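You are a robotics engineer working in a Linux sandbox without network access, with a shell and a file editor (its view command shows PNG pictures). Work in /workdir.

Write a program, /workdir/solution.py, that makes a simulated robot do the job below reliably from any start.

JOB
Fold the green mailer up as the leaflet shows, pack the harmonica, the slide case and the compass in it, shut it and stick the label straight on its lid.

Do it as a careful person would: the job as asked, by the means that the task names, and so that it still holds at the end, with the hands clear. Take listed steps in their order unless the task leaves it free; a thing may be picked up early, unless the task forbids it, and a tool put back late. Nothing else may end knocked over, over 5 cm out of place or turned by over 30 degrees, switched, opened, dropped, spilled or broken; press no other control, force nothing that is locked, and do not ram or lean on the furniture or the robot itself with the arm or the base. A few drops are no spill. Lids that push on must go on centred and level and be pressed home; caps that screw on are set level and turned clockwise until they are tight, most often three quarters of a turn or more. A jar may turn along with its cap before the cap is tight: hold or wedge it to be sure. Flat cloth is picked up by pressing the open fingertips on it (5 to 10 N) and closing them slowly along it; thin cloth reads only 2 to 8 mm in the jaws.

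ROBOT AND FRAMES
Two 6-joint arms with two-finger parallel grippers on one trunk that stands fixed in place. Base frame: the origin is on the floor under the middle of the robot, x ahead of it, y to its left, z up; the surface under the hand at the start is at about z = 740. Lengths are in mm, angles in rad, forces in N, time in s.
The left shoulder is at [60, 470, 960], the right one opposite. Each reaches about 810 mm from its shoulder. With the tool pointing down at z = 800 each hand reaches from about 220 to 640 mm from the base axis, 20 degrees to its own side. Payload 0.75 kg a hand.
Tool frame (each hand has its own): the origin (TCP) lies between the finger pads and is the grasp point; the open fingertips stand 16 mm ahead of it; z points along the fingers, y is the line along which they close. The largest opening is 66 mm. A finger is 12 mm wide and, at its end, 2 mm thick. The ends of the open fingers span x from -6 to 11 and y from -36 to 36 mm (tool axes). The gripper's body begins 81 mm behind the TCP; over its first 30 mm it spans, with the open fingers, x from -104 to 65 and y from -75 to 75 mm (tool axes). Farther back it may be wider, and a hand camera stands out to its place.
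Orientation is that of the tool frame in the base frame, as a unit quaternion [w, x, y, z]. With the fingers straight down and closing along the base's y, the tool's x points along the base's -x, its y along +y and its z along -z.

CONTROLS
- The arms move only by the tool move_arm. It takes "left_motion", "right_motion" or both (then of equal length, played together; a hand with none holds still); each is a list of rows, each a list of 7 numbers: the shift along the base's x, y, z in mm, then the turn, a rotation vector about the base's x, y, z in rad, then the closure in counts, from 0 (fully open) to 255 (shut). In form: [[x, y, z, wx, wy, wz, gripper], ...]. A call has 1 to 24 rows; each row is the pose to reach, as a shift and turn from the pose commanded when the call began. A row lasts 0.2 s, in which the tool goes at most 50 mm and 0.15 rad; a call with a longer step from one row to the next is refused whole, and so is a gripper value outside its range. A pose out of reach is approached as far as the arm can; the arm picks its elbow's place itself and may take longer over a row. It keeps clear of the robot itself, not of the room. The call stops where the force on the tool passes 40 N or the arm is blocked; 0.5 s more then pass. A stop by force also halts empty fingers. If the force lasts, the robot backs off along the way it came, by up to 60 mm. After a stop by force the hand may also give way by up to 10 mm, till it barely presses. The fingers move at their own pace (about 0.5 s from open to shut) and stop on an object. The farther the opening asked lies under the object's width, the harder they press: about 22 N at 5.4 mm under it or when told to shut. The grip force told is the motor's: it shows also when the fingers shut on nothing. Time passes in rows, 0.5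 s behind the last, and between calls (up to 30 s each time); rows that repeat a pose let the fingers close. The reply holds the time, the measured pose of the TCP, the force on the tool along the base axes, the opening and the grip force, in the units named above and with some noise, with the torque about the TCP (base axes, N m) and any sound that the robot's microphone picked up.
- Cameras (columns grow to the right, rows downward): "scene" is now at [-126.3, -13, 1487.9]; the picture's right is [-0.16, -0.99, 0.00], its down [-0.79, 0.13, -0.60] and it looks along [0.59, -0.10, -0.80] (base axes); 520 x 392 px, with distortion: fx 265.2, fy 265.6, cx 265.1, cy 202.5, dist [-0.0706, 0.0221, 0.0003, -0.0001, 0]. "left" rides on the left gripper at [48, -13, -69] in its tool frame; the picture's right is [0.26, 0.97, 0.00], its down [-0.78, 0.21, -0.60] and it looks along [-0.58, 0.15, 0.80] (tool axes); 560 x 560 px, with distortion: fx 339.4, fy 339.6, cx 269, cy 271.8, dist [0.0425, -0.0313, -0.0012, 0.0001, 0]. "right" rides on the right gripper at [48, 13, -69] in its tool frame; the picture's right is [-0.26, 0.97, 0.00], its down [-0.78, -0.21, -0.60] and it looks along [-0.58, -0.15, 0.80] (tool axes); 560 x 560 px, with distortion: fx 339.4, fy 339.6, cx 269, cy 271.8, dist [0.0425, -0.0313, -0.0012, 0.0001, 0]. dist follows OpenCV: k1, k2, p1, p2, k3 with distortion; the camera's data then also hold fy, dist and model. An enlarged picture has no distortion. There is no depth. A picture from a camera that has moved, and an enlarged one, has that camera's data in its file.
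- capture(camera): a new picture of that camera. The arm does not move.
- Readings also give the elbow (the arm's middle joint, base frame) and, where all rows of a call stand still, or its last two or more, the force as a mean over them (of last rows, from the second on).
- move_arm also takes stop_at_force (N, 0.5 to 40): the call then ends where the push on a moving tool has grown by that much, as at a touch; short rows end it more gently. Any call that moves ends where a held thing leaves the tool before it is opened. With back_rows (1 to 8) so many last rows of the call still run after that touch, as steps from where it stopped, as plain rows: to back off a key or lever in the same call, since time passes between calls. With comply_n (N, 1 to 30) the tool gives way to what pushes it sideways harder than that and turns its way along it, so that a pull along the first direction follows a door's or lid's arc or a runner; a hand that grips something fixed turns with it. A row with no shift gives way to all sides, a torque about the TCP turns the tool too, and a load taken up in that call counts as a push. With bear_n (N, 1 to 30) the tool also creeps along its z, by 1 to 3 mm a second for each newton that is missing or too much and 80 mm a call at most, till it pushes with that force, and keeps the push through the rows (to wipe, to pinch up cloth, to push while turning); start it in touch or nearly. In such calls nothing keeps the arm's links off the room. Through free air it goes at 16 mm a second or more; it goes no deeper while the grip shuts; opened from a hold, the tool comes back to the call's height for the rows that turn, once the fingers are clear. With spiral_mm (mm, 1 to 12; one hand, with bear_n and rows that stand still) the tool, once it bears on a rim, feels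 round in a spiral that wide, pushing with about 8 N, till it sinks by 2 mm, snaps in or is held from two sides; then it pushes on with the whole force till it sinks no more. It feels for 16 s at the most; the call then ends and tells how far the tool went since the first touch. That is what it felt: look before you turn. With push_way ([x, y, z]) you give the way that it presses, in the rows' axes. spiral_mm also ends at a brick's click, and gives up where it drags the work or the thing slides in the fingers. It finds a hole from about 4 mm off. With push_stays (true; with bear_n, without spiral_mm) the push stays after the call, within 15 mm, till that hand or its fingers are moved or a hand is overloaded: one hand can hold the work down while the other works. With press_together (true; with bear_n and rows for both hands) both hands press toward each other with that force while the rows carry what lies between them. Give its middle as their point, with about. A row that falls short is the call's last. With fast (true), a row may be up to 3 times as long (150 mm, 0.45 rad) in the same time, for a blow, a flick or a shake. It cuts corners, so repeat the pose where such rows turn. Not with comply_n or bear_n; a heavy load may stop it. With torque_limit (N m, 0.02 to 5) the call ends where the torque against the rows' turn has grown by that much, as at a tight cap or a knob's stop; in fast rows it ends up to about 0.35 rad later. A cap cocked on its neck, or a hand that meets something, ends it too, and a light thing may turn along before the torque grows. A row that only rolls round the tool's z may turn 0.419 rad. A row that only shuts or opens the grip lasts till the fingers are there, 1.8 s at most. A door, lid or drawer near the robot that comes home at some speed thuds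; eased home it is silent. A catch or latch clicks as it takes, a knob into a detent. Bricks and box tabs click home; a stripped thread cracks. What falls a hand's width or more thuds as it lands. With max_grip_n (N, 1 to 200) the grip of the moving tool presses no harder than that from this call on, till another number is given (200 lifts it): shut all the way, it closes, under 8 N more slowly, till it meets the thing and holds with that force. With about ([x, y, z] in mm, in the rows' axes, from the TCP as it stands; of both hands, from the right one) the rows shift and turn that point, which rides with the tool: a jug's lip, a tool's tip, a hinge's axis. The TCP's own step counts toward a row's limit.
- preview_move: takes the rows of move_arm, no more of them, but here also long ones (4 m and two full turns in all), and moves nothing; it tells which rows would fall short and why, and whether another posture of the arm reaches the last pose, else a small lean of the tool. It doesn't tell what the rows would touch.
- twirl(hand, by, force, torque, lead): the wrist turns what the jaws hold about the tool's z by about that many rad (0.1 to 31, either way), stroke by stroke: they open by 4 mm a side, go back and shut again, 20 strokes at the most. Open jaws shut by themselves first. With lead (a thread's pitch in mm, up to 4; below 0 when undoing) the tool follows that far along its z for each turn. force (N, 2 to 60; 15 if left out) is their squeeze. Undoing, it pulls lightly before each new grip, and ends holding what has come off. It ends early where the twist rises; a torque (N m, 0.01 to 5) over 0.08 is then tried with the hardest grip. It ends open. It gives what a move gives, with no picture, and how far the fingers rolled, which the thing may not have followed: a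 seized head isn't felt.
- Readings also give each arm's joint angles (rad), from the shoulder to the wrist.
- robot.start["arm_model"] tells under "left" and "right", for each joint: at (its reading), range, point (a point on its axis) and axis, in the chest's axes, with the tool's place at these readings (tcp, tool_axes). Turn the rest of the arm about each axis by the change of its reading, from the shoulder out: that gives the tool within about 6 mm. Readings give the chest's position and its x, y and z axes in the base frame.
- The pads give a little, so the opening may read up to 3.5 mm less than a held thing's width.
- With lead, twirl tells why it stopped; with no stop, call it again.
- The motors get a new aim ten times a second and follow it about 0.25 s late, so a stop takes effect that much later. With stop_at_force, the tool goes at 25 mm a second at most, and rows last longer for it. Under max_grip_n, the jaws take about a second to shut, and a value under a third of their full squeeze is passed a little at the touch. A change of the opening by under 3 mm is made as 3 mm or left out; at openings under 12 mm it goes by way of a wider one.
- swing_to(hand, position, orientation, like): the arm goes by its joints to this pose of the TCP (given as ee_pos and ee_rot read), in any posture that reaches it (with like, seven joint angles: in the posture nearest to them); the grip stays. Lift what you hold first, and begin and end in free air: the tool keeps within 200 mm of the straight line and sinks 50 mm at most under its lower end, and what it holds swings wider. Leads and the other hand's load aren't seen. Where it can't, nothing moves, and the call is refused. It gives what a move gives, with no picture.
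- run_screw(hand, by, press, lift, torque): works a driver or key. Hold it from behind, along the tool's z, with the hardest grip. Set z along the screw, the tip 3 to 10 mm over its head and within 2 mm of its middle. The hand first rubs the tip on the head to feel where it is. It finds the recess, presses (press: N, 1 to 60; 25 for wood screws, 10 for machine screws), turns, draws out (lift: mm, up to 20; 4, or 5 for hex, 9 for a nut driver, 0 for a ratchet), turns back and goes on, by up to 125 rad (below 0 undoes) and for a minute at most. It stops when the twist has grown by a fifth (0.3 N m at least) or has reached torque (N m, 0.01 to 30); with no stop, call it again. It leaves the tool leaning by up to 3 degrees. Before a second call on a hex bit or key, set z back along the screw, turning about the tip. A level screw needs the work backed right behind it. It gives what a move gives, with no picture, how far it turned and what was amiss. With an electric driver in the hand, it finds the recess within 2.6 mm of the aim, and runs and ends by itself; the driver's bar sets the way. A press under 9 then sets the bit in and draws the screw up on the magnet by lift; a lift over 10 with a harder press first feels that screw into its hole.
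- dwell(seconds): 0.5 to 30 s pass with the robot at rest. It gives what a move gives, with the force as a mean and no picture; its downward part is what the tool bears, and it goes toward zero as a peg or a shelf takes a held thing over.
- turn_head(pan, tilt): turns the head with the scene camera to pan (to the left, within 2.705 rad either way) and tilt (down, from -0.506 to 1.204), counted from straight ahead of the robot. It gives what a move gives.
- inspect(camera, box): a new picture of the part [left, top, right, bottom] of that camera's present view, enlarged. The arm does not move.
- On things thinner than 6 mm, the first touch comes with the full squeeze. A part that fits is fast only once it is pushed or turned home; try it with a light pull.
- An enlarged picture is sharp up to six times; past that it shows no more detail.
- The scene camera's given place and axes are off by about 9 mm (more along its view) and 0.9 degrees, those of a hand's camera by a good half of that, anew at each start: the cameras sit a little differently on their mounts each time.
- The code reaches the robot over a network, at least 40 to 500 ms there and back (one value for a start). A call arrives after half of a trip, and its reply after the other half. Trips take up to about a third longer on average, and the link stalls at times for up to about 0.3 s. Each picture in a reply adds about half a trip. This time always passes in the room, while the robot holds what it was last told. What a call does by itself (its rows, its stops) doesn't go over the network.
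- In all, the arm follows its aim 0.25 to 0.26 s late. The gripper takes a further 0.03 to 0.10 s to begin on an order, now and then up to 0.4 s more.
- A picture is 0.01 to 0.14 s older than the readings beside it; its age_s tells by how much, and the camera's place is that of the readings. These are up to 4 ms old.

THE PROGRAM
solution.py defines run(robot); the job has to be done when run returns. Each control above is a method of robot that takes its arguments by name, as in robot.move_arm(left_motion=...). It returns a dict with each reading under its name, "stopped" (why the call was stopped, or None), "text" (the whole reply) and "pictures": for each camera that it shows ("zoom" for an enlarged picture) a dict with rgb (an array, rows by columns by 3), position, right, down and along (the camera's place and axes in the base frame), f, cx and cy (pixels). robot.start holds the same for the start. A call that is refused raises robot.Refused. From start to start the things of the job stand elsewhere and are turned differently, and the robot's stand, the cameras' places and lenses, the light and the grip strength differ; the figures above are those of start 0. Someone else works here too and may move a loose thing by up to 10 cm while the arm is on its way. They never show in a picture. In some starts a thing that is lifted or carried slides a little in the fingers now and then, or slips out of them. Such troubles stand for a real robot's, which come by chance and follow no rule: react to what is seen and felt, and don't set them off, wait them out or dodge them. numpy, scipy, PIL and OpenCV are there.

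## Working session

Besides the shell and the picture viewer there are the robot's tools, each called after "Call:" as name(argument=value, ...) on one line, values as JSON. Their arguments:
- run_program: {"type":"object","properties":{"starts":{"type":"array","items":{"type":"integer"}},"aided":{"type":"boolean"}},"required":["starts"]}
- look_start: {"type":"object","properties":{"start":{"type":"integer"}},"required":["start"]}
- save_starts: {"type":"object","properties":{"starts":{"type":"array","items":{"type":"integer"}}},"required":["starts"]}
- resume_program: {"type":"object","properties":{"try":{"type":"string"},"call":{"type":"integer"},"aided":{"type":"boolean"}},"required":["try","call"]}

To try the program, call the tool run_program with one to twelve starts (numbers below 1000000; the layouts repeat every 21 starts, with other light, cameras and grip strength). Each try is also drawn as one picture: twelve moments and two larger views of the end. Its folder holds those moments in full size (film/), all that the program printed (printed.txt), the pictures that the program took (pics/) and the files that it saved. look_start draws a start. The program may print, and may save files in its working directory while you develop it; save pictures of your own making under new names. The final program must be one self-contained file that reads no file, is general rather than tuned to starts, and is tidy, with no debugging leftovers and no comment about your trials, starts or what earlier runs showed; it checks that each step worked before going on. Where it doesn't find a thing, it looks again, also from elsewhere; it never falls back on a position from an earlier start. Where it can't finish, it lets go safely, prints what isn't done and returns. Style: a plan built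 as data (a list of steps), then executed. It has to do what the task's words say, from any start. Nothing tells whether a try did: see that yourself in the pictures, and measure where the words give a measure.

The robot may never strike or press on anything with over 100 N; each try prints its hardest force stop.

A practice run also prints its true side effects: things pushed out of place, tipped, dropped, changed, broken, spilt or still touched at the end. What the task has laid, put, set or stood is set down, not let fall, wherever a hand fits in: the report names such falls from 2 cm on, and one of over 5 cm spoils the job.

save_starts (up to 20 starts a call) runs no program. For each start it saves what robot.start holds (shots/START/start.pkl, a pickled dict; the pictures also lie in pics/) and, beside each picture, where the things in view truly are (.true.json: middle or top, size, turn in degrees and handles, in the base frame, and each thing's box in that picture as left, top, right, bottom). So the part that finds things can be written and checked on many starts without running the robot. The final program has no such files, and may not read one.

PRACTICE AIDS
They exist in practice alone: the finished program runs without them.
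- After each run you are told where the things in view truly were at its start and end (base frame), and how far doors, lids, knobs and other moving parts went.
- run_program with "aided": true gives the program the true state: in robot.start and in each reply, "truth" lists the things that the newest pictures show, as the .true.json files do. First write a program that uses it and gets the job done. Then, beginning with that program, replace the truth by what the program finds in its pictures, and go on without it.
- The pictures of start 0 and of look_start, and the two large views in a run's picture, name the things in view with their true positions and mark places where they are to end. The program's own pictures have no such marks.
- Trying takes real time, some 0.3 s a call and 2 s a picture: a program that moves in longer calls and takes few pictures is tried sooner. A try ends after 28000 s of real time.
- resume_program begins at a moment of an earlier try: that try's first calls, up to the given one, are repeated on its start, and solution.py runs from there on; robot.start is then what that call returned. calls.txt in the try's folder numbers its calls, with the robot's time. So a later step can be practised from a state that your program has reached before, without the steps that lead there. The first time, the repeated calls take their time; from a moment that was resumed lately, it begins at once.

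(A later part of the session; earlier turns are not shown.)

```bash
cd /workdir; cat src/50_job.py src/55_survey.py src/60_handling.py
```

```text
# ---------------------------------------------------------------- the robot at its table

class Job:
    """The robot and what it knows of the table. Aims are given in the mailer's frame."""

    def __init__(self, robot):
        self.robot, self.rig = robot, Rig(robot)
        self.state = {"x": 350, "y": 0, "yaw": -90, **dict.fromkeys(FOLDS, 0)}
        self.scene, self.scene_error = None, np.zeros(6)
        self.things, self.leaflet = {}, np.zeros((0, 3))
        self.load = {LEFT: (), RIGHT: ()}

    @property
    def pose(self):
        return np.array([self.state["x"], self.state["y"], np.radians(self.state["yaw"])])

    @pose.setter
    def pose(self, pose):
        self.state.update(x=pose[0], y=pose[1], yaw=np.degrees(pose[2]))

    def overview(self):
        self.scene = self.robot.capture(camera="scene")["pictures"]["scene"]
        return nudged(self.scene, self.scene_error)

    def zoom(self, points, margin=30):
        """An enlarged scene picture of these points and margin mm around them."""
        view = nudged(self.scene, self.scene_error)
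        pixels = project(view, points)
        border = margin * view["f"] / np.linalg.norm(np.mean(points, 0) - view["position"])
        box = np.clip([pixels.min(0) - border, pixels.max(0) + border], 0, view["rgb"].shape[1::-1])
        reply = self.robot.inspect(camera="scene", box=[int(v) for v in box.ravel()])
        return nudged(reply["pictures"]["zoom"], self.scene_error)

    def hand_picture(self, side):
        arm = self.rig.arms[side]
        return hand_view(side, arm.joints, self.robot.capture(camera=HAND[side])["pictures"][HAND[side]], arm.errors)

    def search(self):
        """Find the mailer anew in the whole scene."""
        tracker = Tracker(self.overview())
        self.state = tracker.refine(tracker.jump(tracker.jump(self.state)), dict(x=30, y=30, yaw=10), (4, 4, 2, 1))

    def look(self, *changed, **spread):
        """Update the mailer's pose and folds. The changed folds may be anywhere; spread tells
        by how many degrees others may have moved."""
        spread = {"x": 10, "y": 10, "yaw": 5, **dict.fromkeys(changed, 10), **spread}
        for _ in range(3):
            tracker = Tracker(self.zoom(card_points(self.pose, self.state)))
            state = self.state
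            for name in changed:
                state = tracker.scan(state, name, range(0, 190 if "roll" in name else 125, 8))
            state = tracker.refine(state, spread)
            if tracker.misfit(state) < .1:
                self.state = state
                return
            self.search()
        raise Failed("the mailer is not to be made out")

    def zoom_on(self, corners, height):
        return self.zoom(at_height(lattice(*np.transpose(corners), [0])[:, :2], TABLE + height), 0)

    def scan_table(self, find, height, first_areas):
        """What find(view, corners) gives first, in these areas and then all over the table."""
        tiles = [around((x, y), 190) for x in (370, 620) for y in (-400, 400, -150, 150, -600, 600)]
        for corners in [*first_areas, *tiles]:
            found = find(self.zoom_on(corners, height), corners)
            if found is not None:
                return found
        return None

    def locate_item(self, name):
        known = [self.things[n] for n in (name, "board") if n in self.things]
        block = self.scan_table(lambda view, corners: find_item(view, name, corners, .72), BOARD_TOP,
                                [around(thing.pose, 180) for thing in known])
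        if block is None:
            raise Failed(f"the {name} is not to be found")
        self.things[name] = block
        return block

    def locate_label(self):
        label = self.scan_table(find_label, FEEDER_SIZE[2], [around(self.things["feeder"].pose, 150)]
                                if "feeder" in self.things else [around((400, 330), 190)])
        if label is None:
            raise Failed("the label is not to be found")
        self.things["feeder"] = feeder_under(label)
        return label

    def locate_things(self):
        view = self.overview()
        self.leaflet, board = leaflet_points(view), find_board(view)
        if board:
            self.things["board"] = board
        self.locate_label()
        for name in ITEMS:
            self.locate_item(name)

    def surroundings(self):
        return np.vstack([self.leaflet, *[thing.points() for thing in self.things.values()]])

    def obstacles(self):
        return np.vstack([card_points(self.pose, self.state), self.surroundings()])

    def go(self, side, aim, bent_up=False):
        """Take a hand through free air to an aim in the base frame."""
        stops = Router(self.rig, side, self.obstacles(), self.load[side]).route(postures(side, aim)[bent_up])
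        for start, end in zip(stops, stops[1:]):
            for joints in np.linspace(start, end, int(abs(end - start).max() / .9) + 2)[1:]:
                self.rig.swing(side, joints)

    def park(self, *sides):
        for side in sides or HAND:
            if np.linalg.norm(self.rig.arms[side].aim.tip - home(side).tip) > 1:
                self.go(side, home(side))

    def travel(self, side, aim, bent_up=False):
        self.go(side, aim.based(self.pose), bent_up)

    def here(self, side):
        return self.rig.arms[side].aim.seen_from(self.pose)

    def together(self, ways, **options):
        return self.rig.move({side: [aim.based(self.pose) for aim in aims] for side, aims in ways.items()}, **options)

    def move(self, side, *aims, **options):
        return self.together({side: aims}, **options)

    def push(self, side, *aims, **options):
        """Move one hand while the other, which holds the mailer down, answers most of its push."""
        holder = self.here(-side)
        answers = [holder.pushing(holder.force * UP - np.multiply(aim.force, [.8, .8, 0])) for aim in aims]
        return self.together({side: aims, -side: answers}, **options)

# ---------------------------------------------------------------- step: get to know the room

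Viewpoint = namedtuple("Viewpoint", "swivel tilt roll ahead aside distance")
VIEWPOINTS = [Viewpoint(*v) for v in (
    (20, 15, 0, 60, 80, 330), (70, 10, -50, 0, 40, 300), (80, 35, 40, 60, 60, 260), (45, 0, 70, 40, 100, 330),
    (90, 25, -100, 20, 120, 260), (60, 30, 0, -20, 150, 220), (30, 20, -130, 40, 120, 300))]


def view_aim(side, pose, view):
    axes = rot_z(side * view.swivel) @ rot_y(-view.tilt) @ rot_z(-side * view.roll) @ DOWN
    target = np.array([pose[0] + view.ahead, pose[1] - side * view.aside, TABLE])
    tip = target - axes @ (view.distance * unit([-.35, -.1 * side, .93]) + [48, 0, -69] - TIP)
    tip[0] = max(tip[0], 290)
    inward = unit((shoulder(side) - tip) * [1, 1, 0])
    aims = [Aim(tip + d * inward, axes) for d in range(0, 200, 10)]
    return next((aim for aim in aims if freedom(side, [aim]) > 14), None)


def survey(job):
    """Find the blank and the things, and learn the arms' and cameras' errors from views of the blank."""
    job.park(RIGHT, LEFT)
    job.rig.read(job.robot.turn_head(pan=0.0, tilt=.95))
    job.search()
    job.look()
    job.locate_things()
    first_pose, sightings = job.pose, []
    for side in HAND:
        arm = job.rig.arms[side]
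        for viewpoint in VIEWPOINTS:
            aim = view_aim(side, job.pose, viewpoint)
            if aim is None:
                continue
            job.go(side, aim)
            view = job.robot.capture(camera=HAND[side])["pictures"][HAND[side]]
            match = match_outline(hand_view(side, arm.joints, view, arm.errors), job.pose, (.08, 15))
            if match:
                sightings.append((side, arm.joints, view, match))
                job.pose = solve_errors(job.rig, sightings, job.pose, first_pose)
        job.park(side)
        if sum(s[0] == side for s in sightings) < 4:
            raise Failed("too few views of the blank")
    pose, job.pose = job.pose, first_pose
    job.look()
    if np.linalg.norm((job.pose - first_pose) * [1, 1, 200]) > 3:
        raise Failed("the blank was moved")
    job.pose = pose
    for _ in range(2):
        match = match_outline(job.zoom(card_points(pose, {})), pose, (.02, 10))
        if match is None:
            raise Failed("the blank is not to be made out")
        job.scene_error = job.scene_error + match.change
    job.locate_things()


# ---------------------------------------------------------------- holding and moving the mailer

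SQUARE = -np.pi / 2
ACROSS, DEEP = np.eye(3)[:2]


def leaning(azimuth, tilt, roll):
    """Fingers down, with the hand's body tilted towards an azimuth and rolled about the fingers."""
    return rot_z(azimuth) @ rot_y(tilt) @ tool_axes(-UP, -DEEP) @ rot_z(roll)


def sideways(tilt, bracket_in_front=False):
    """Fingers down and closing across the mailer, with the hand's body tilted to the right."""
    return leaning(0, tilt, -90 if bracket_in_front else 90)


def by_finger(point, axes, width, towards, force=(0, 0, 0)):
    """The aim that puts at a point the one fingertip which lies towards that side of the hand."""
    return Aim(point - axes[:, 1] * np.sign(axes[:, 1] @ towards) * width / 2, axes, width, force)


def on_card(x, y, axes):
    """The shut fingertips in touch with card that lies on the table."""
    return Aim(np.array([x, y, CARD + 6 * abs(axes[2, 0]) + 2 * abs(axes[2, 1])]), axes, 0)


def press_on(job, aims, force, approach=100 * UP):
    """Bring each hand down on its aim and keep it pressing."""
    for side, aim in aims.items():
        job.travel(side, aim.shifted(approach))
    job.together({s: [a.shifted(.7 * approach), a.shifted(.06 * approach)] for s, a in aims.items()})
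    job.together({s: [a, a.pushing(-force * UP)] for s, a in aims.items()}, step=3)


def lift_off(job, *sides, approach=100 * UP):
    eased = {side: job.here(side).pushing((0, 0, 0)) for side in sides}
    job.together({side: [aim, aim.shifted(approach)] for side, aim in eased.items()})


def wrist_bend(job, side, aims):
    """Whether these aims are better reached with the wrist bent up."""
    based = [aim.based(job.pose) for aim in aims]
    return bool(freedom(side, based, True) > freedom(side, based, False))


UNDER_LID = np.array([0, -45, 130])


def floor_brace(side):
    """Both open fingertips on the middle of the floor, clear of the upright lid."""
    return Aim(np.array([0, -6, 4.0]), rot_x(12) @ sideways(0, True), OPEN).mirrored(side)


def sliding_grips(job):
    """Where to press to slide the mailer, how hard and from where to come. Two hands can turn it."""
    if job.state["lid"] > 70:
        return {RIGHT: Aim(np.array([0, 0, 60.0]), leaning(0, 20, 0), OPEN)}, 14, 70 * UP
    if max(job.state["left outer"], job.state["right outer"]) > 15:
        return {RIGHT: floor_brace(RIGHT)}, 22, UNDER_LID
    x, y = (75, 70) if job.state["back"] < 10 else (125, -10)
    square = rot_z(-90 - job.state["yaw"])
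    grips = {side: on_card(x, y, sideways(25)).mirrored(side) for side in HAND}
    return {side: aim._replace(axes=square @ aim.axes) for side, aim in grips.items()}, 12, 90 * UP


class Crowding:
    """Rates places of the mailer by how close they bring it, and hands at work on it, to the
    things, the trunk and the ends of the joints. The work is a list of (side, aims)."""

    def __init__(self, job, work):
        self.work, self.tree = work, cKDTree(job.surroundings())
        self.card = to_local(job.pose, card_points(job.pose, job.state))[::2]
        aims = [aim for _, aims in work for aim in aims]
        self.centres = np.vstack([a.tip + (hand_balls(a.width)[:, :3] - TIP) @ a.axes.T for a in aims])
        self.radii = np.tile(hand_balls(0)[:, 3], len(aims))

    def of_card(self, pose):
        return max(0, 15 - self.tree.query(to_world(pose, self.card), distance_upper_bound=15)[0].min()) ** 2

    def __call__(self, pose):
        room = (free_room(self.tree, to_world(pose, self.centres)) - self.radii).min()
        free = min(max(freedom(side, [a.based(pose) for a in aims], bent_up) for bent_up in (False, True))
                   for side, aims in self.work)
        return self.of_card(pose) + max(0, 12 - room) ** 2 + max(0, 12 - free) ** 2


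def slide_mailer(job, goal, crowding):
    grips, force, approach = sliding_grips(job)
    start, middle = job.pose, (job.pose + goal) / 2
    detours = [np.r_[middle[:2] + (dx, dy), yaw] for dx in (0, -30) for dy in (0, -30, 30)
               for yaw in (middle[2], start[2], goal[2])]
    path = min((np.vstack([np.linspace(start, via, 5)[:-1], np.linspace(via, goal, 5)]) for via in detours),
               key=lambda poses: sum(map(crowding.of_card, poses)) + np.linalg.norm(poses[4] - middle) / 3)
    press_on(job, grips, force, approach)
    ways = {}
    for side, grip in grips.items():
        tips = np.array([to_world(pose, grip.tip) for pose in path])
        ways[side] = [grip.based(start)._replace(tip=b, force=force * (.3 * unit(b - a + 1e-6 * UP) - UP))
                      for a, b in zip(tips, tips[1:])]
    job.rig.move(ways, step=10)
    job.pose = goal
    lift_off(job, *grips, approach=approach)
    job.park()


def make_room(job, *work):
    """With the hands out of the way, see where the mailer is, and slide it to where there is room
    for the work."""
    job.park()
    for _ in range(4):
        job.look()
        crowding, turnable = Crowding(job, work), len(sliding_grips(job)[0]) == 2
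        askew = turnable and abs(job.pose[2] - SQUARE) > np.radians(6)
        if not askew and crowding(job.pose) < 20:
            return
        places = lattice(range(345, 420, 10), range(-120, 121, 10), [SQUARE if turnable else job.pose[2]])
        costs = [crowding(place) + np.linalg.norm(place - job.pose) / 20 for place in places]
        if not askew and min(costs) > .6 * crowding(job.pose) - 10:
            return
        slide_mailer(job, places[np.argmin(costs)], crowding)
    raise Failed("the mailer does not slide to a free place")


def demand(condition, complaint):
    if not condition:
        raise Failed(complaint)
```

```bash
cd /workdir; cat src/65_walls.py src/90_plan.py; cat dev/harness.py dev/gap.py dev/tr.sh dev/ed.py
```

```text
# ---------------------------------------------------------------- steps: front wall, back wall, ears

class Flat(namedtuple("Flat", "hinge outward length axes")):
    """A panel that lies on the table, and the open hand whose outer finger works at its cut edge."""

    def at(self, angle, beyond=0, off=-1, press=0, lift=0, width=OPEN):
        cos, sin = cos_sin(angle)
        along, normal = cos * self.outward + sin * UP, cos * UP - sin * self.outward
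        point = [*self.hinge, CARD / 2 + 6 * abs(self.axes[2, 0])] + (self.length + beyond) * along + off * normal
        return by_finger(point, self.axes, width, self.outward, lift * normal - press * along)


def pry(job, side, flat, top, press, move):
    """Stand a finger on the table, press it against the cut edge and take the edge up along its arc."""
    beside = flat.at(0, 8)
    job.travel(side, beside.shifted(70 * UP))
    job.move(side, beside.shifted(50 * UP), beside.shifted(6 * UP))
    job.move(side, beside, beside.pushing(-5 * UP), step=2.5)
    move(side, flat.at(0, 6, press=2, lift=-4), flat.at(0, press=press, lift=-4), step=2.5)
    move(side, *[flat.at(a, press=np.interp(a, (0, 40), (press, min(press, 9))), lift=1) for a in np.linspace(0, top, 9)], step=4)
    job.rig.wait(6)
    move(side, flat.at(.7 * top, press=4), flat.at(.5 * top, 4), flat.at(.4 * top, 14), step=10)


FRONT_WALL = Flat((20, -56.5), -DEEP, 58.8, rot_x(12) @ leaning(0, 0, 180))
FRONT_HOLD = on_card(10, 19, leaning(148, 38, 150))
BACK_EAR = Flat((95, 82), ACROSS, 53, sideways(10))
BACK_HOLD = on_card(0, 20, leaning(258, 28, 170))
EAR_HOLD = on_card(-24, 9, leaning(240, 20, 148))


def behind_front(angle, force=0):
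    """The outer finger behind the front wall, with its tip well past the wall's edge."""
    beyond, off, press, width = (np.interp(angle, (0, 12, 30, 60, 90, 120), values) for values in (
        (-1, -2, -5, -7, -8, -8), (-1, -9, -9, -6, -2, -2), (1.7, 1.7, 1.2, .6, 0, 0), (66, 66, 66, 60, 40, 20)))
    return FRONT_WALL.at(angle, beyond, off, force * press, force, width)


def nipping(tilt, down=0, width=61):
    """The inner fingertip on the floor beside the front crease, the outer one at the wall's cut edge."""
    return by_finger(np.array([45, -53, 4.0]), rot_x(-tilt) @ leaning(0, 0, 180), width, DEEP, -down * UP)


def front_work():
    return [(RIGHT, [nipping(10), nipping(32)]), (LEFT, [FRONT_HOLD]),
            (RIGHT, [behind_front(angle) for angle in (12, 90, 140)])]


def square_blank(job):
    make_room(job, *front_work())


def nip_front(job):
    """Squeeze the wall's edge against a finger that presses on the floor, and roll the hand about that finger."""
    start = nipping(-2.5, 0, OPEN)
    job.travel(RIGHT, start.shifted(70 * UP))
    job.move(RIGHT, start.shifted(45 * UP), start.shifted(6 * UP))
    job.rig.settle(RIGHT)
    job.move(RIGHT, start, start.pushing(-19 * UP), step=2.5)
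    job.move(RIGHT, nipping(-2.5, 19, 63).opened(50), hold=4, max_grip_n=11)
    job.move(RIGHT, *[nipping(tilt, 19).opened(50) for tilt in (8, 20, 32)], turn=.06)
    job.rig.wait(12)
    job.move(RIGHT, nipping(17, 8).opened(50), turn=.06)
    job.move(RIGHT, nipping(17, 8).opened(OPEN), hold=1, max_grip_n=200)
    job.move(RIGHT, nipping(10).shifted(-8 * DEEP + 5 * UP).opened(OPEN), nipping(0).shifted(-15 * DEEP + 70 * UP).opened(OPEN),
             step=12)


def raise_front(job):
    make_room(job, *front_work())
    if job.state["front"] < 9:
        nip_front(job)
        job.state["front"] = 15
        job.park()
        job.look("front")
        demand(job.state["front"] >= 9, "the front wall did not come up")
    press_on(job, {LEFT: FRONT_HOLD}, 21)
    job.look()
    start = job.state["front"]
    job.travel(RIGHT, behind_front(start).shifted(50 * UP - 12 * DEEP))
    job.move(RIGHT, behind_front(start).shifted(-12 * DEEP), step=12)
    job.move(RIGHT, *[behind_front(a, 4) for a in np.linspace(start, 140, 14)], step=6)
    job.rig.wait(20)
    job.move(RIGHT, *[behind_front(a) for a in np.linspace(130, 68, 5)], step=10)
    job.move(RIGHT, job.here(RIGHT).shifted(60 * UP))
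    job.state["front"] = 80
    lift_off(job, LEFT)
    job.park()
    job.look("front")
    demand(job.state["front"] > 70, "the front wall does not stand")


def round_back(angle, swing, dip, width, x, radius=43, force=(0, 0, 0)):
    """The jaws round the back wall's right end, with the lower finger behind it."""
    rot, shift = fold_frames({"back": angle})["back"]
    (cos_swing, sin_swing), (cos_dip, sin_dip) = cos_sin(swing), cos_sin(dip)
    axes = (rot_x(-max(0, angle - 125) / 2) @ rot
            @ tool_axes([-cos_dip * cos_swing, -cos_dip * sin_swing, -sin_dip], UP))
    point = rot @ [x, 56.5 + radius, 0 if width else CARD / 2] + shift
    return Aim(point + axes[:, 1] * width / 2, axes, width, rot @ force)


def pinching_back(angle, down=0):
    return round_back(angle, 34, (85 - angle) / 10, 0, 82).pushing(-down * UP)


UNDER_BACK_EAR = [round_back(0, 0, 30, OPEN, x, radius).shifted(z * UP)
                  for x, radius, z in ((175, 35, 110), (160, 35, 30), (145, 38, 5))]


def back_work():
    return [(RIGHT, [BACK_EAR.at(0, 8)]), (LEFT, [BACK_HOLD]),
            (RIGHT, [*UNDER_BACK_EAR, round_back(65, 10, 16, 45, 96), pinching_back(85), pinching_back(146)])]


def raise_back(job):
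    """The lid hangs on the back wall's edge, so a finger gets under the wall by way of its ear."""
    make_room(job, *back_work())
    press_on(job, {LEFT: BACK_HOLD}, 18)
    job.look()
    for press in (9, 11, 8):
        if max(job.state["back"], job.state["right back ear"]) < 13:
            pry(job, RIGHT, BACK_EAR, 60, press, job.move)
            job.move(RIGHT, BACK_EAR.at(26, 35).shifted(70 * UP))
            job.look("right back ear")
    demand(max(job.state["back"], job.state["right back ear"]) >= 13, "the back ear did not come up")
    job.travel(RIGHT, UNDER_BACK_EAR[0], wrist_bend(job, RIGHT, back_work()[-1][1]))
    job.move(RIGHT, *UNDER_BACK_EAR, step=20)
    job.rig.settle(RIGHT)
    job.move(RIGHT, round_back(0, 0, 30, OPEN, 110, 40).shifted(3 * UP),
             round_back(4, 0, 30, OPEN, 98, force=(-3, 0, 1)), step=6)
    job.move(RIGHT, round_back(20, 0, 28, 60, 96, force=(-2, 0, 5)), round_back(65, 10, 16, 45, 96, force=(-2, 0, 5)),
             step=6, turn=.06)
    job.rig.wait(5)
    job.move(RIGHT, round_back(22, 0, 22, 45, 100), round_back(22, 0, 22, 45, 82, 41), step=8, turn=.08)
    job.move(RIGHT, *[round_back(*shape, 82, force=(0, 0, 2.5)) for shape in (
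        (45, 6, 20, 40), (60, 15, 14, 35), (75, 26, 6, 28), (85, 34, 0, 22))], step=6, turn=.06)
    job.move(RIGHT, pinching_back(85), hold=4, max_grip_n=22)
    job.state.update({"back": 82, "right back ear": 10})
    demand(1.5 < job.rig.arms[RIGHT].width < 7, "the back wall is not between the fingers")
    job.move(RIGHT, pinching_back(85, 8))
    lift_off(job, LEFT, approach=70 * UP)
    job.park(LEFT)
    job.move(RIGHT, *[pinching_back(a, np.interp(a, (120, 146), (8, 13))) for a in np.linspace(85, 146, 8)],
             step=6, turn=.06)
    job.rig.wait(20)
    job.move(RIGHT, *[pinching_back(a, 5) for a in np.linspace(140, 88, 5)], pinching_back(87), step=6, turn=.06)
    job.move(RIGHT, pinching_back(87).opened(30), hold=1, max_grip_n=200)
    job.move(RIGHT, job.here(RIGHT).backed(90))
    job.park()
    job.look("back", "right back ear", front=4, lid=3)
    demand(job.state["back"] > 70, "the back wall does not stand")


def behind_ear(state, side, wall, angle, out=36, off=-4):
    """The shut fingers behind an ear that stands at this angle."""
    swing = (135 - angle) / 145
    axes, y = (leaning(30 * swing - 14, 55, 0), 84.5) if wall == "back" else (leaning(3 - 17 * swing, 45, 0), -84.5)
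    name = f"right {wall} ear"
    return Aim(on_panel({**state, name: angle}, name, 95 + out, y, off), axes, 0).mirrored(side)


def fold_ears(job, side):
    outward = side * ACROSS
    make_room(job, (-side, [EAR_HOLD.mirrored(side)]),
              *[(side, [behind_ear(job.state, side, wall, a, 45, -14) for a in (-10, 140)]) for wall in ("back", "front")])
    press_on(job, {-side: EAR_HOLD.mirrored(side)}, 15, 110 * UP)
    job.look()
    names = [part(side, wall + " ear") for wall in ("back", "front")]
    for wall, name in zip(("back", "front"), names):
        def behind(*place):
            return behind_ear(job.state, side, wall, *place)

        start = job.state[name]
        if start > 65:
            continue
        clear = behind(start - 10, 45, -14)
        job.travel(side, clear.shifted(45 * outward + 80 * UP), wrist_bend(job, side, [clear, behind(140)]))
        job.move(side, clear.shifted(35 * outward + 45 * UP), clear)
        job.move(side, *map(behind, np.linspace(start, 138, 10)), step=9)
        job.rig.wait(16)
        clear = behind(70, 36, -14)
        job.move(side, *map(behind, np.linspace(138, 80, 4)), clear, clear.shifted(45 * outward + 60 * UP), step=14)
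        job.state[name] = 79
    lift_off(job, -side, approach=110 * UP)
    job.park()
    job.look(*names, front=5, back=5)
    demand(min(job.state[name] for name in names) > 60, "an ear is not folded in")


# ---------------------------------------------------------------- the plan

def let_go(job):
    """Ease both hands, open what they grip, draw them back and park them."""
    for side, arm in sorted(job.rig.arms.items(), key=lambda item: -item[1].aim.tip[2]):
        eased = arm.aim.pushing((0, 0, 0))
        if eased.tip[2] < TABLE + 200:
            gripping = arm.squeeze > 4 and arm.width > 1
            job.rig.move({side: [eased.opened(OPEN) if gripping else eased]}, hold=2, max_grip_n=200)
            job.rig.move({side: [arm.aim.backed(40), arm.aim.backed(70).shifted(40 * UP)]}, step=15)
    job.park()


Step = namedtuple("Step", "aim action arguments", defaults=((),))
PLAN = [
    Step("find the things and calibrate", survey),
    Step("square the blank", square_blank),
    Step("raise the front wall", raise_front),
    Step("raise the back wall", raise_back),
    Step("fold the right ears in", fold_ears, (RIGHT,)),
    Step("fold the left ears in", fold_ears, (LEFT,)),
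]
TRIES = 3


def carry_out(job, step):
    for _ in range(TRIES):
        try:
            step.action(job, *step.arguments)
            return True
        except (Failed, job.robot.Refused) as trouble:
            print(f"Trouble while trying to {step.aim}: {trouble}")
        try:
            let_go(job)
        except (Failed, job.robot.Refused) as trouble:
            print(f"Trouble while letting go: {trouble}")
    return False


def run(robot):
    job = Job(robot)
    for number, step in enumerate(PLAN):
        if not carry_out(job, step):
            print("Not done:", "; ".join(step.aim for step in PLAN[number:]))
            return
    print("The mailer is folded, packed, shut and labelled.")
"""logging proxy, truth comparison and snapshots round the program in src/"""
import sys,pickle,re,copy,traceback,time; sys.path.insert(0,'/workdir/dev')
import numpy as np, build
P=build.module(write=False)
np.set_printoptions(precision=1,suppress=True,linewidth=200)
NAMES={'front wall':'front','back wall':'back','lid':'lid','tuck flap':'flap'}
for h in ('left','right'):
    NAMES.update({h+' front ear':h+' front ear',h+' back ear':h+' back ear',h+' outer wall':h+' outer',h+' lid wing':h+' wing',h+' wall top':h+' rim',h+' inner wall':h+' inner'})
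def ab(k): return {'front':'F','back':'B','lid':'L','flap':'T'}.get(k) or (k[0]+'t' if k.endswith('rim') else ''.join(w[0] for w in k.split()))
class Proxy:
    def __init__(s,robot,n=0):
        s.r=robot; s.start=robot.start; s.Refused=robot.Refused; s.n=n; s.log=[]; s.T={}; s.job=None; s.last=dict(robot.start); s.out=open('trace.txt','w'); s.pics=0; s.truth(robot.start)
    def truth(s,r):
        for t in r.get('truth') or []: s.T[t['name'].replace('green mailer ','')]={**t,'n':s.n}
    def trace(s,*a): print(s.n,*a,file=s.out,flush=True)
    def __getattr__(s,name):
        def call(**kw):
            fr=[f for f in traceback.extract_stack() if f.filename=='prog' or f.filename.endswith('solution.py')]
            where='>'.join('%s:%d'%(f.name,f.lineno) for f in fr if f.name not in('run','send','play','move','together','push','set_order','swing','go','travel','call','<module>','attempt','carry_out'))
            r=getattr(s.r,name)(**kw); s.n+=1; s.truth(r); s.last.update(r); J=s.job
            e=dict(n=s.n,name=name,where=where,time=r.get('time'),text=r['text'],T=copy.deepcopy(s.T) if r.get('truth') else None,pictures={k:{a:b for a,b in v.items() if a!='rgb'} for k,v in r.get('pictures',{}).items()},kw={k:v for k,v in kw.items() if 'motion' not in k})
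            if J is not None:
                e.update(state=dict(J.state),scene_error=J.scene_error,errors={k:a.errors for k,a in J.rig.arms.items()},joints={k:np.delete(s.last[h+'_joint angles'],2) for k,h in P.HAND.items()},things=dict((k,tuple(v)) for k,v in J.things.items()),leaflet=J.leaflet[:,0].min(initial=999),shift=getattr(J,'shift',None))
            s.log.append(e)
            extra=' | '.join(l for l in r['text'].split('\n') if l.startswith(('stopped','heard')) or 'out of reach' in l).replace('; the commanded pose is now the measured one','')
            if name in('move_arm','dwell') and J is not None:
                t=''
                for k,h in P.HAND.items():
                    if name=='dwell' or h+'_motion' in kw:
                        a=copy.copy(J.rig.arms[k]); a.read(r); Rb=P.frame(J.pose)[0]; tip=a.true_aim().tip
                        t+=' |%s %s e%s f%s w%.0f/%.0f'%(h[0],P.to_local(J.pose,tip).round().astype(int),(Rb.T@(tip-a.aim.tip)).round(1),(Rb.T@r[h+'_ft_force']).round().astype(int),r[h+'_width'],r[h+'_grasp_force'])
                s.trace('%.0f'%r['time'],where,t,extra)
            elif name!='swing_to' or extra: s.trace(name,where,extra)
            if extra and 'left the tool' not in extra and 'click' not in extra: print(s.n,where,extra[:150])
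            return r
        return call
    def true_state(s):
        o={NAMES[k]:t['now'] for k,t in s.T.items() if k in NAMES and t['n']==s.n and 'now' in t}
        t=s.T.get('green mailer')
        if t: o.update(x=t['centre'][0],y=t['centre'][1],yaw=t['yaw'],tilt=t['tilt'])
        return o
    def compare(s,state):
        o=s.true_state(); sh=getattr(s.job,'shift',np.zeros(3))
        t='%.0f,%.0f,%.1f'%tuple(state[k] for k in P.POSE)
        if 'x' not in o: return t+' '+' '.join('%s=%.0f'%(ab(k),state[k]) for k in P.FOLDS if abs(state[k])>3)
        t+=' d%s%s '%((np.array([state[k]-o[k] for k in P.POSE])-sh),' TILT%d'%o['tilt'] if o['tilt'] else '')
        for k in P.FOLDS:
            w='%d+%d'%(o.get(k[:-4]+'rim',-1),o.get(k[:-4]+'inner',-1)) if 'roll' in k else '%d'%o[k] if k in o else '?'
            if abs(state[k])>3 or w not in('?','0','-1','1','0+0','-1+-1','2','-2'): t+='%s=%.0f/%s '%(ab(k),state[k],w)
        return t
def start(robot,resume=None):
    """returns the job; resume=(run folder, call)"""
    px=Proxy(robot,resume[1] if resume else 0)
    if resume:
        job=P.Job.__new__(P.Job); job.__dict__.update(pickle.load(open('/workdir/runs/%s/snap_%d.pkl'%resume,'rb'))); job.robot=job.rig.robot=px
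        for h in P.HAND.values():
            if h+'_width' not in px.last: px.last.update(job.last)
    else: job=P.Job(px)
    px.job=job; return job
def snap(job,tag=''):
    px=job.robot; job.robot=job.rig.robot=None; job.last={k:v for k,v in px.last.items() if k not in('pictures','arm_model')}
    pickle.dump(dict(job.__dict__),open('snap_%d.pkl'%px.n,'wb')); job.robot=job.rig.robot=px; px.trace('SNAP',tag)
def finish(job): pickle.dump(job.robot.log,open('log.pkl','wb'))
_look=P.Job.look
def look(job,*a,**k):
    _look(job,*a,**k); job.robot.trace('LOOK',job.robot.compare(job.state))
P.Job.look=look
def peek(job,tag=''):
    job.zoom(P.card_points(job.pose,job.state),70); o=job.robot.true_state()
    t=' '.join('%s=%d'%(ab(k) if k not in('x','y','yaw','tilt') else k,v) for k,v in o.items() if abs(v)>=2); job.robot.trace('PEEK',tag,t); return t
P.peek=peek
def true_pose(job):
    import blank
    T={k:v for k,v in job.robot.T.items() if v['n']==job.robot.n}; T['green mailer']=job.robot.T['green mailer']; p=blank.truepose(T); return np.array([p[0],p[1],np.degrees(p[2])])
def main(robot,resume=None,first=0,last=99,tries=None,before=None):
    job=start(robot,resume); px=job.robot
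    if tries: P.TRIES=tries
    try:
        if before: before(job)
        for i,step in enumerate(P.PLAN):
            if not first<=i<=last: continue
            snap(job,'%d %s'%(i,step.aim)); n=px.n; ok=P.carry_out(job,step)
            if i==0 and ok:
                job.look()
                if px.T: job.shift=np.array([job.state[k] for k in P.POSE])-true_pose(job)
            line=[l for l in open('trace.txt') if ' LOOK ' in l][-1].split('LOOK')[1].strip()
            px.trace('END',i,step.aim,ok,line)
            if not ok: print('FAILED',i,step.aim,'@%d'%n,line); break
        else: print('ok to',min(last,len(P.PLAN)-1),'@%d'%px.n,line)
        snap(job,'end')
    finally: finish(job)
import sys; sys.path.insert(0,'/workdir/dev')
import numpy as np, build, model as M
P=build.module(); np.set_printoptions(precision=1,suppress=True,linewidth=200)
def parts(side,aim,box=M.BOX): return M.hand(P.HAND[side],aim.tip,aim.axes,aim.width or 0,box)[0]
def gap(aims,folds=None,box=M.BOX,skip=(),n=3):
    ps={s:parts(s,a,box) for s,a in aims.items()}; out={}
    for s in ps: out.update(M.gaps(ps[s],(ps[-s] if s==1 and -s in ps else [])+(M.card(folds) if folds is not None else []),box,skip))
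    return M.worst(out,n)+' free '+' '.join('%d'%max(P.freedom(s,[a.based(box)],b) for b in (False,True)) for s,a in aims.items())
#!/bin/bash
# tr.sh run from to : compact trace
awk -v a=$2 -v b=${3:-99999} '$1>=a && $1<=b' /workdir/runs/$1/trace.txt | grep -vE "^[0-9]+ (inspect|capture)" | sed -E 's/^([0-9]+) [0-9]+ ([a-z_]+:[0-9]+>)*/\1 /; s/>wait:[0-9]+//; s/\[ +/[/g; s/ +/ /g; s/\. / /g; s/\.\]/]/g' | cut -c1-190
def sub(p,*pairs):
    p='/workdir/src/'+p+'.py' if '/' not in p else p
    s=open(p).read()
    for a,b in zip(pairs[::2],pairs[1::2]):
        assert s.count(a)==1,(p,a,s.count(a)); s=s.replace(a,b)
    open(p,'w').write(s)
def swap(p,a,b,new):
    """replace from marker a up to (not including) marker b; b=None: to the end"""
    p='/workdir/src/'+p+'.py' if '/' not in p else p
    s=open(p).read(); i=s.index(a); j=s.index(b,i+1) if b else len(s)
    open(p,'w').write(s[:i]+new+s[j:])
```

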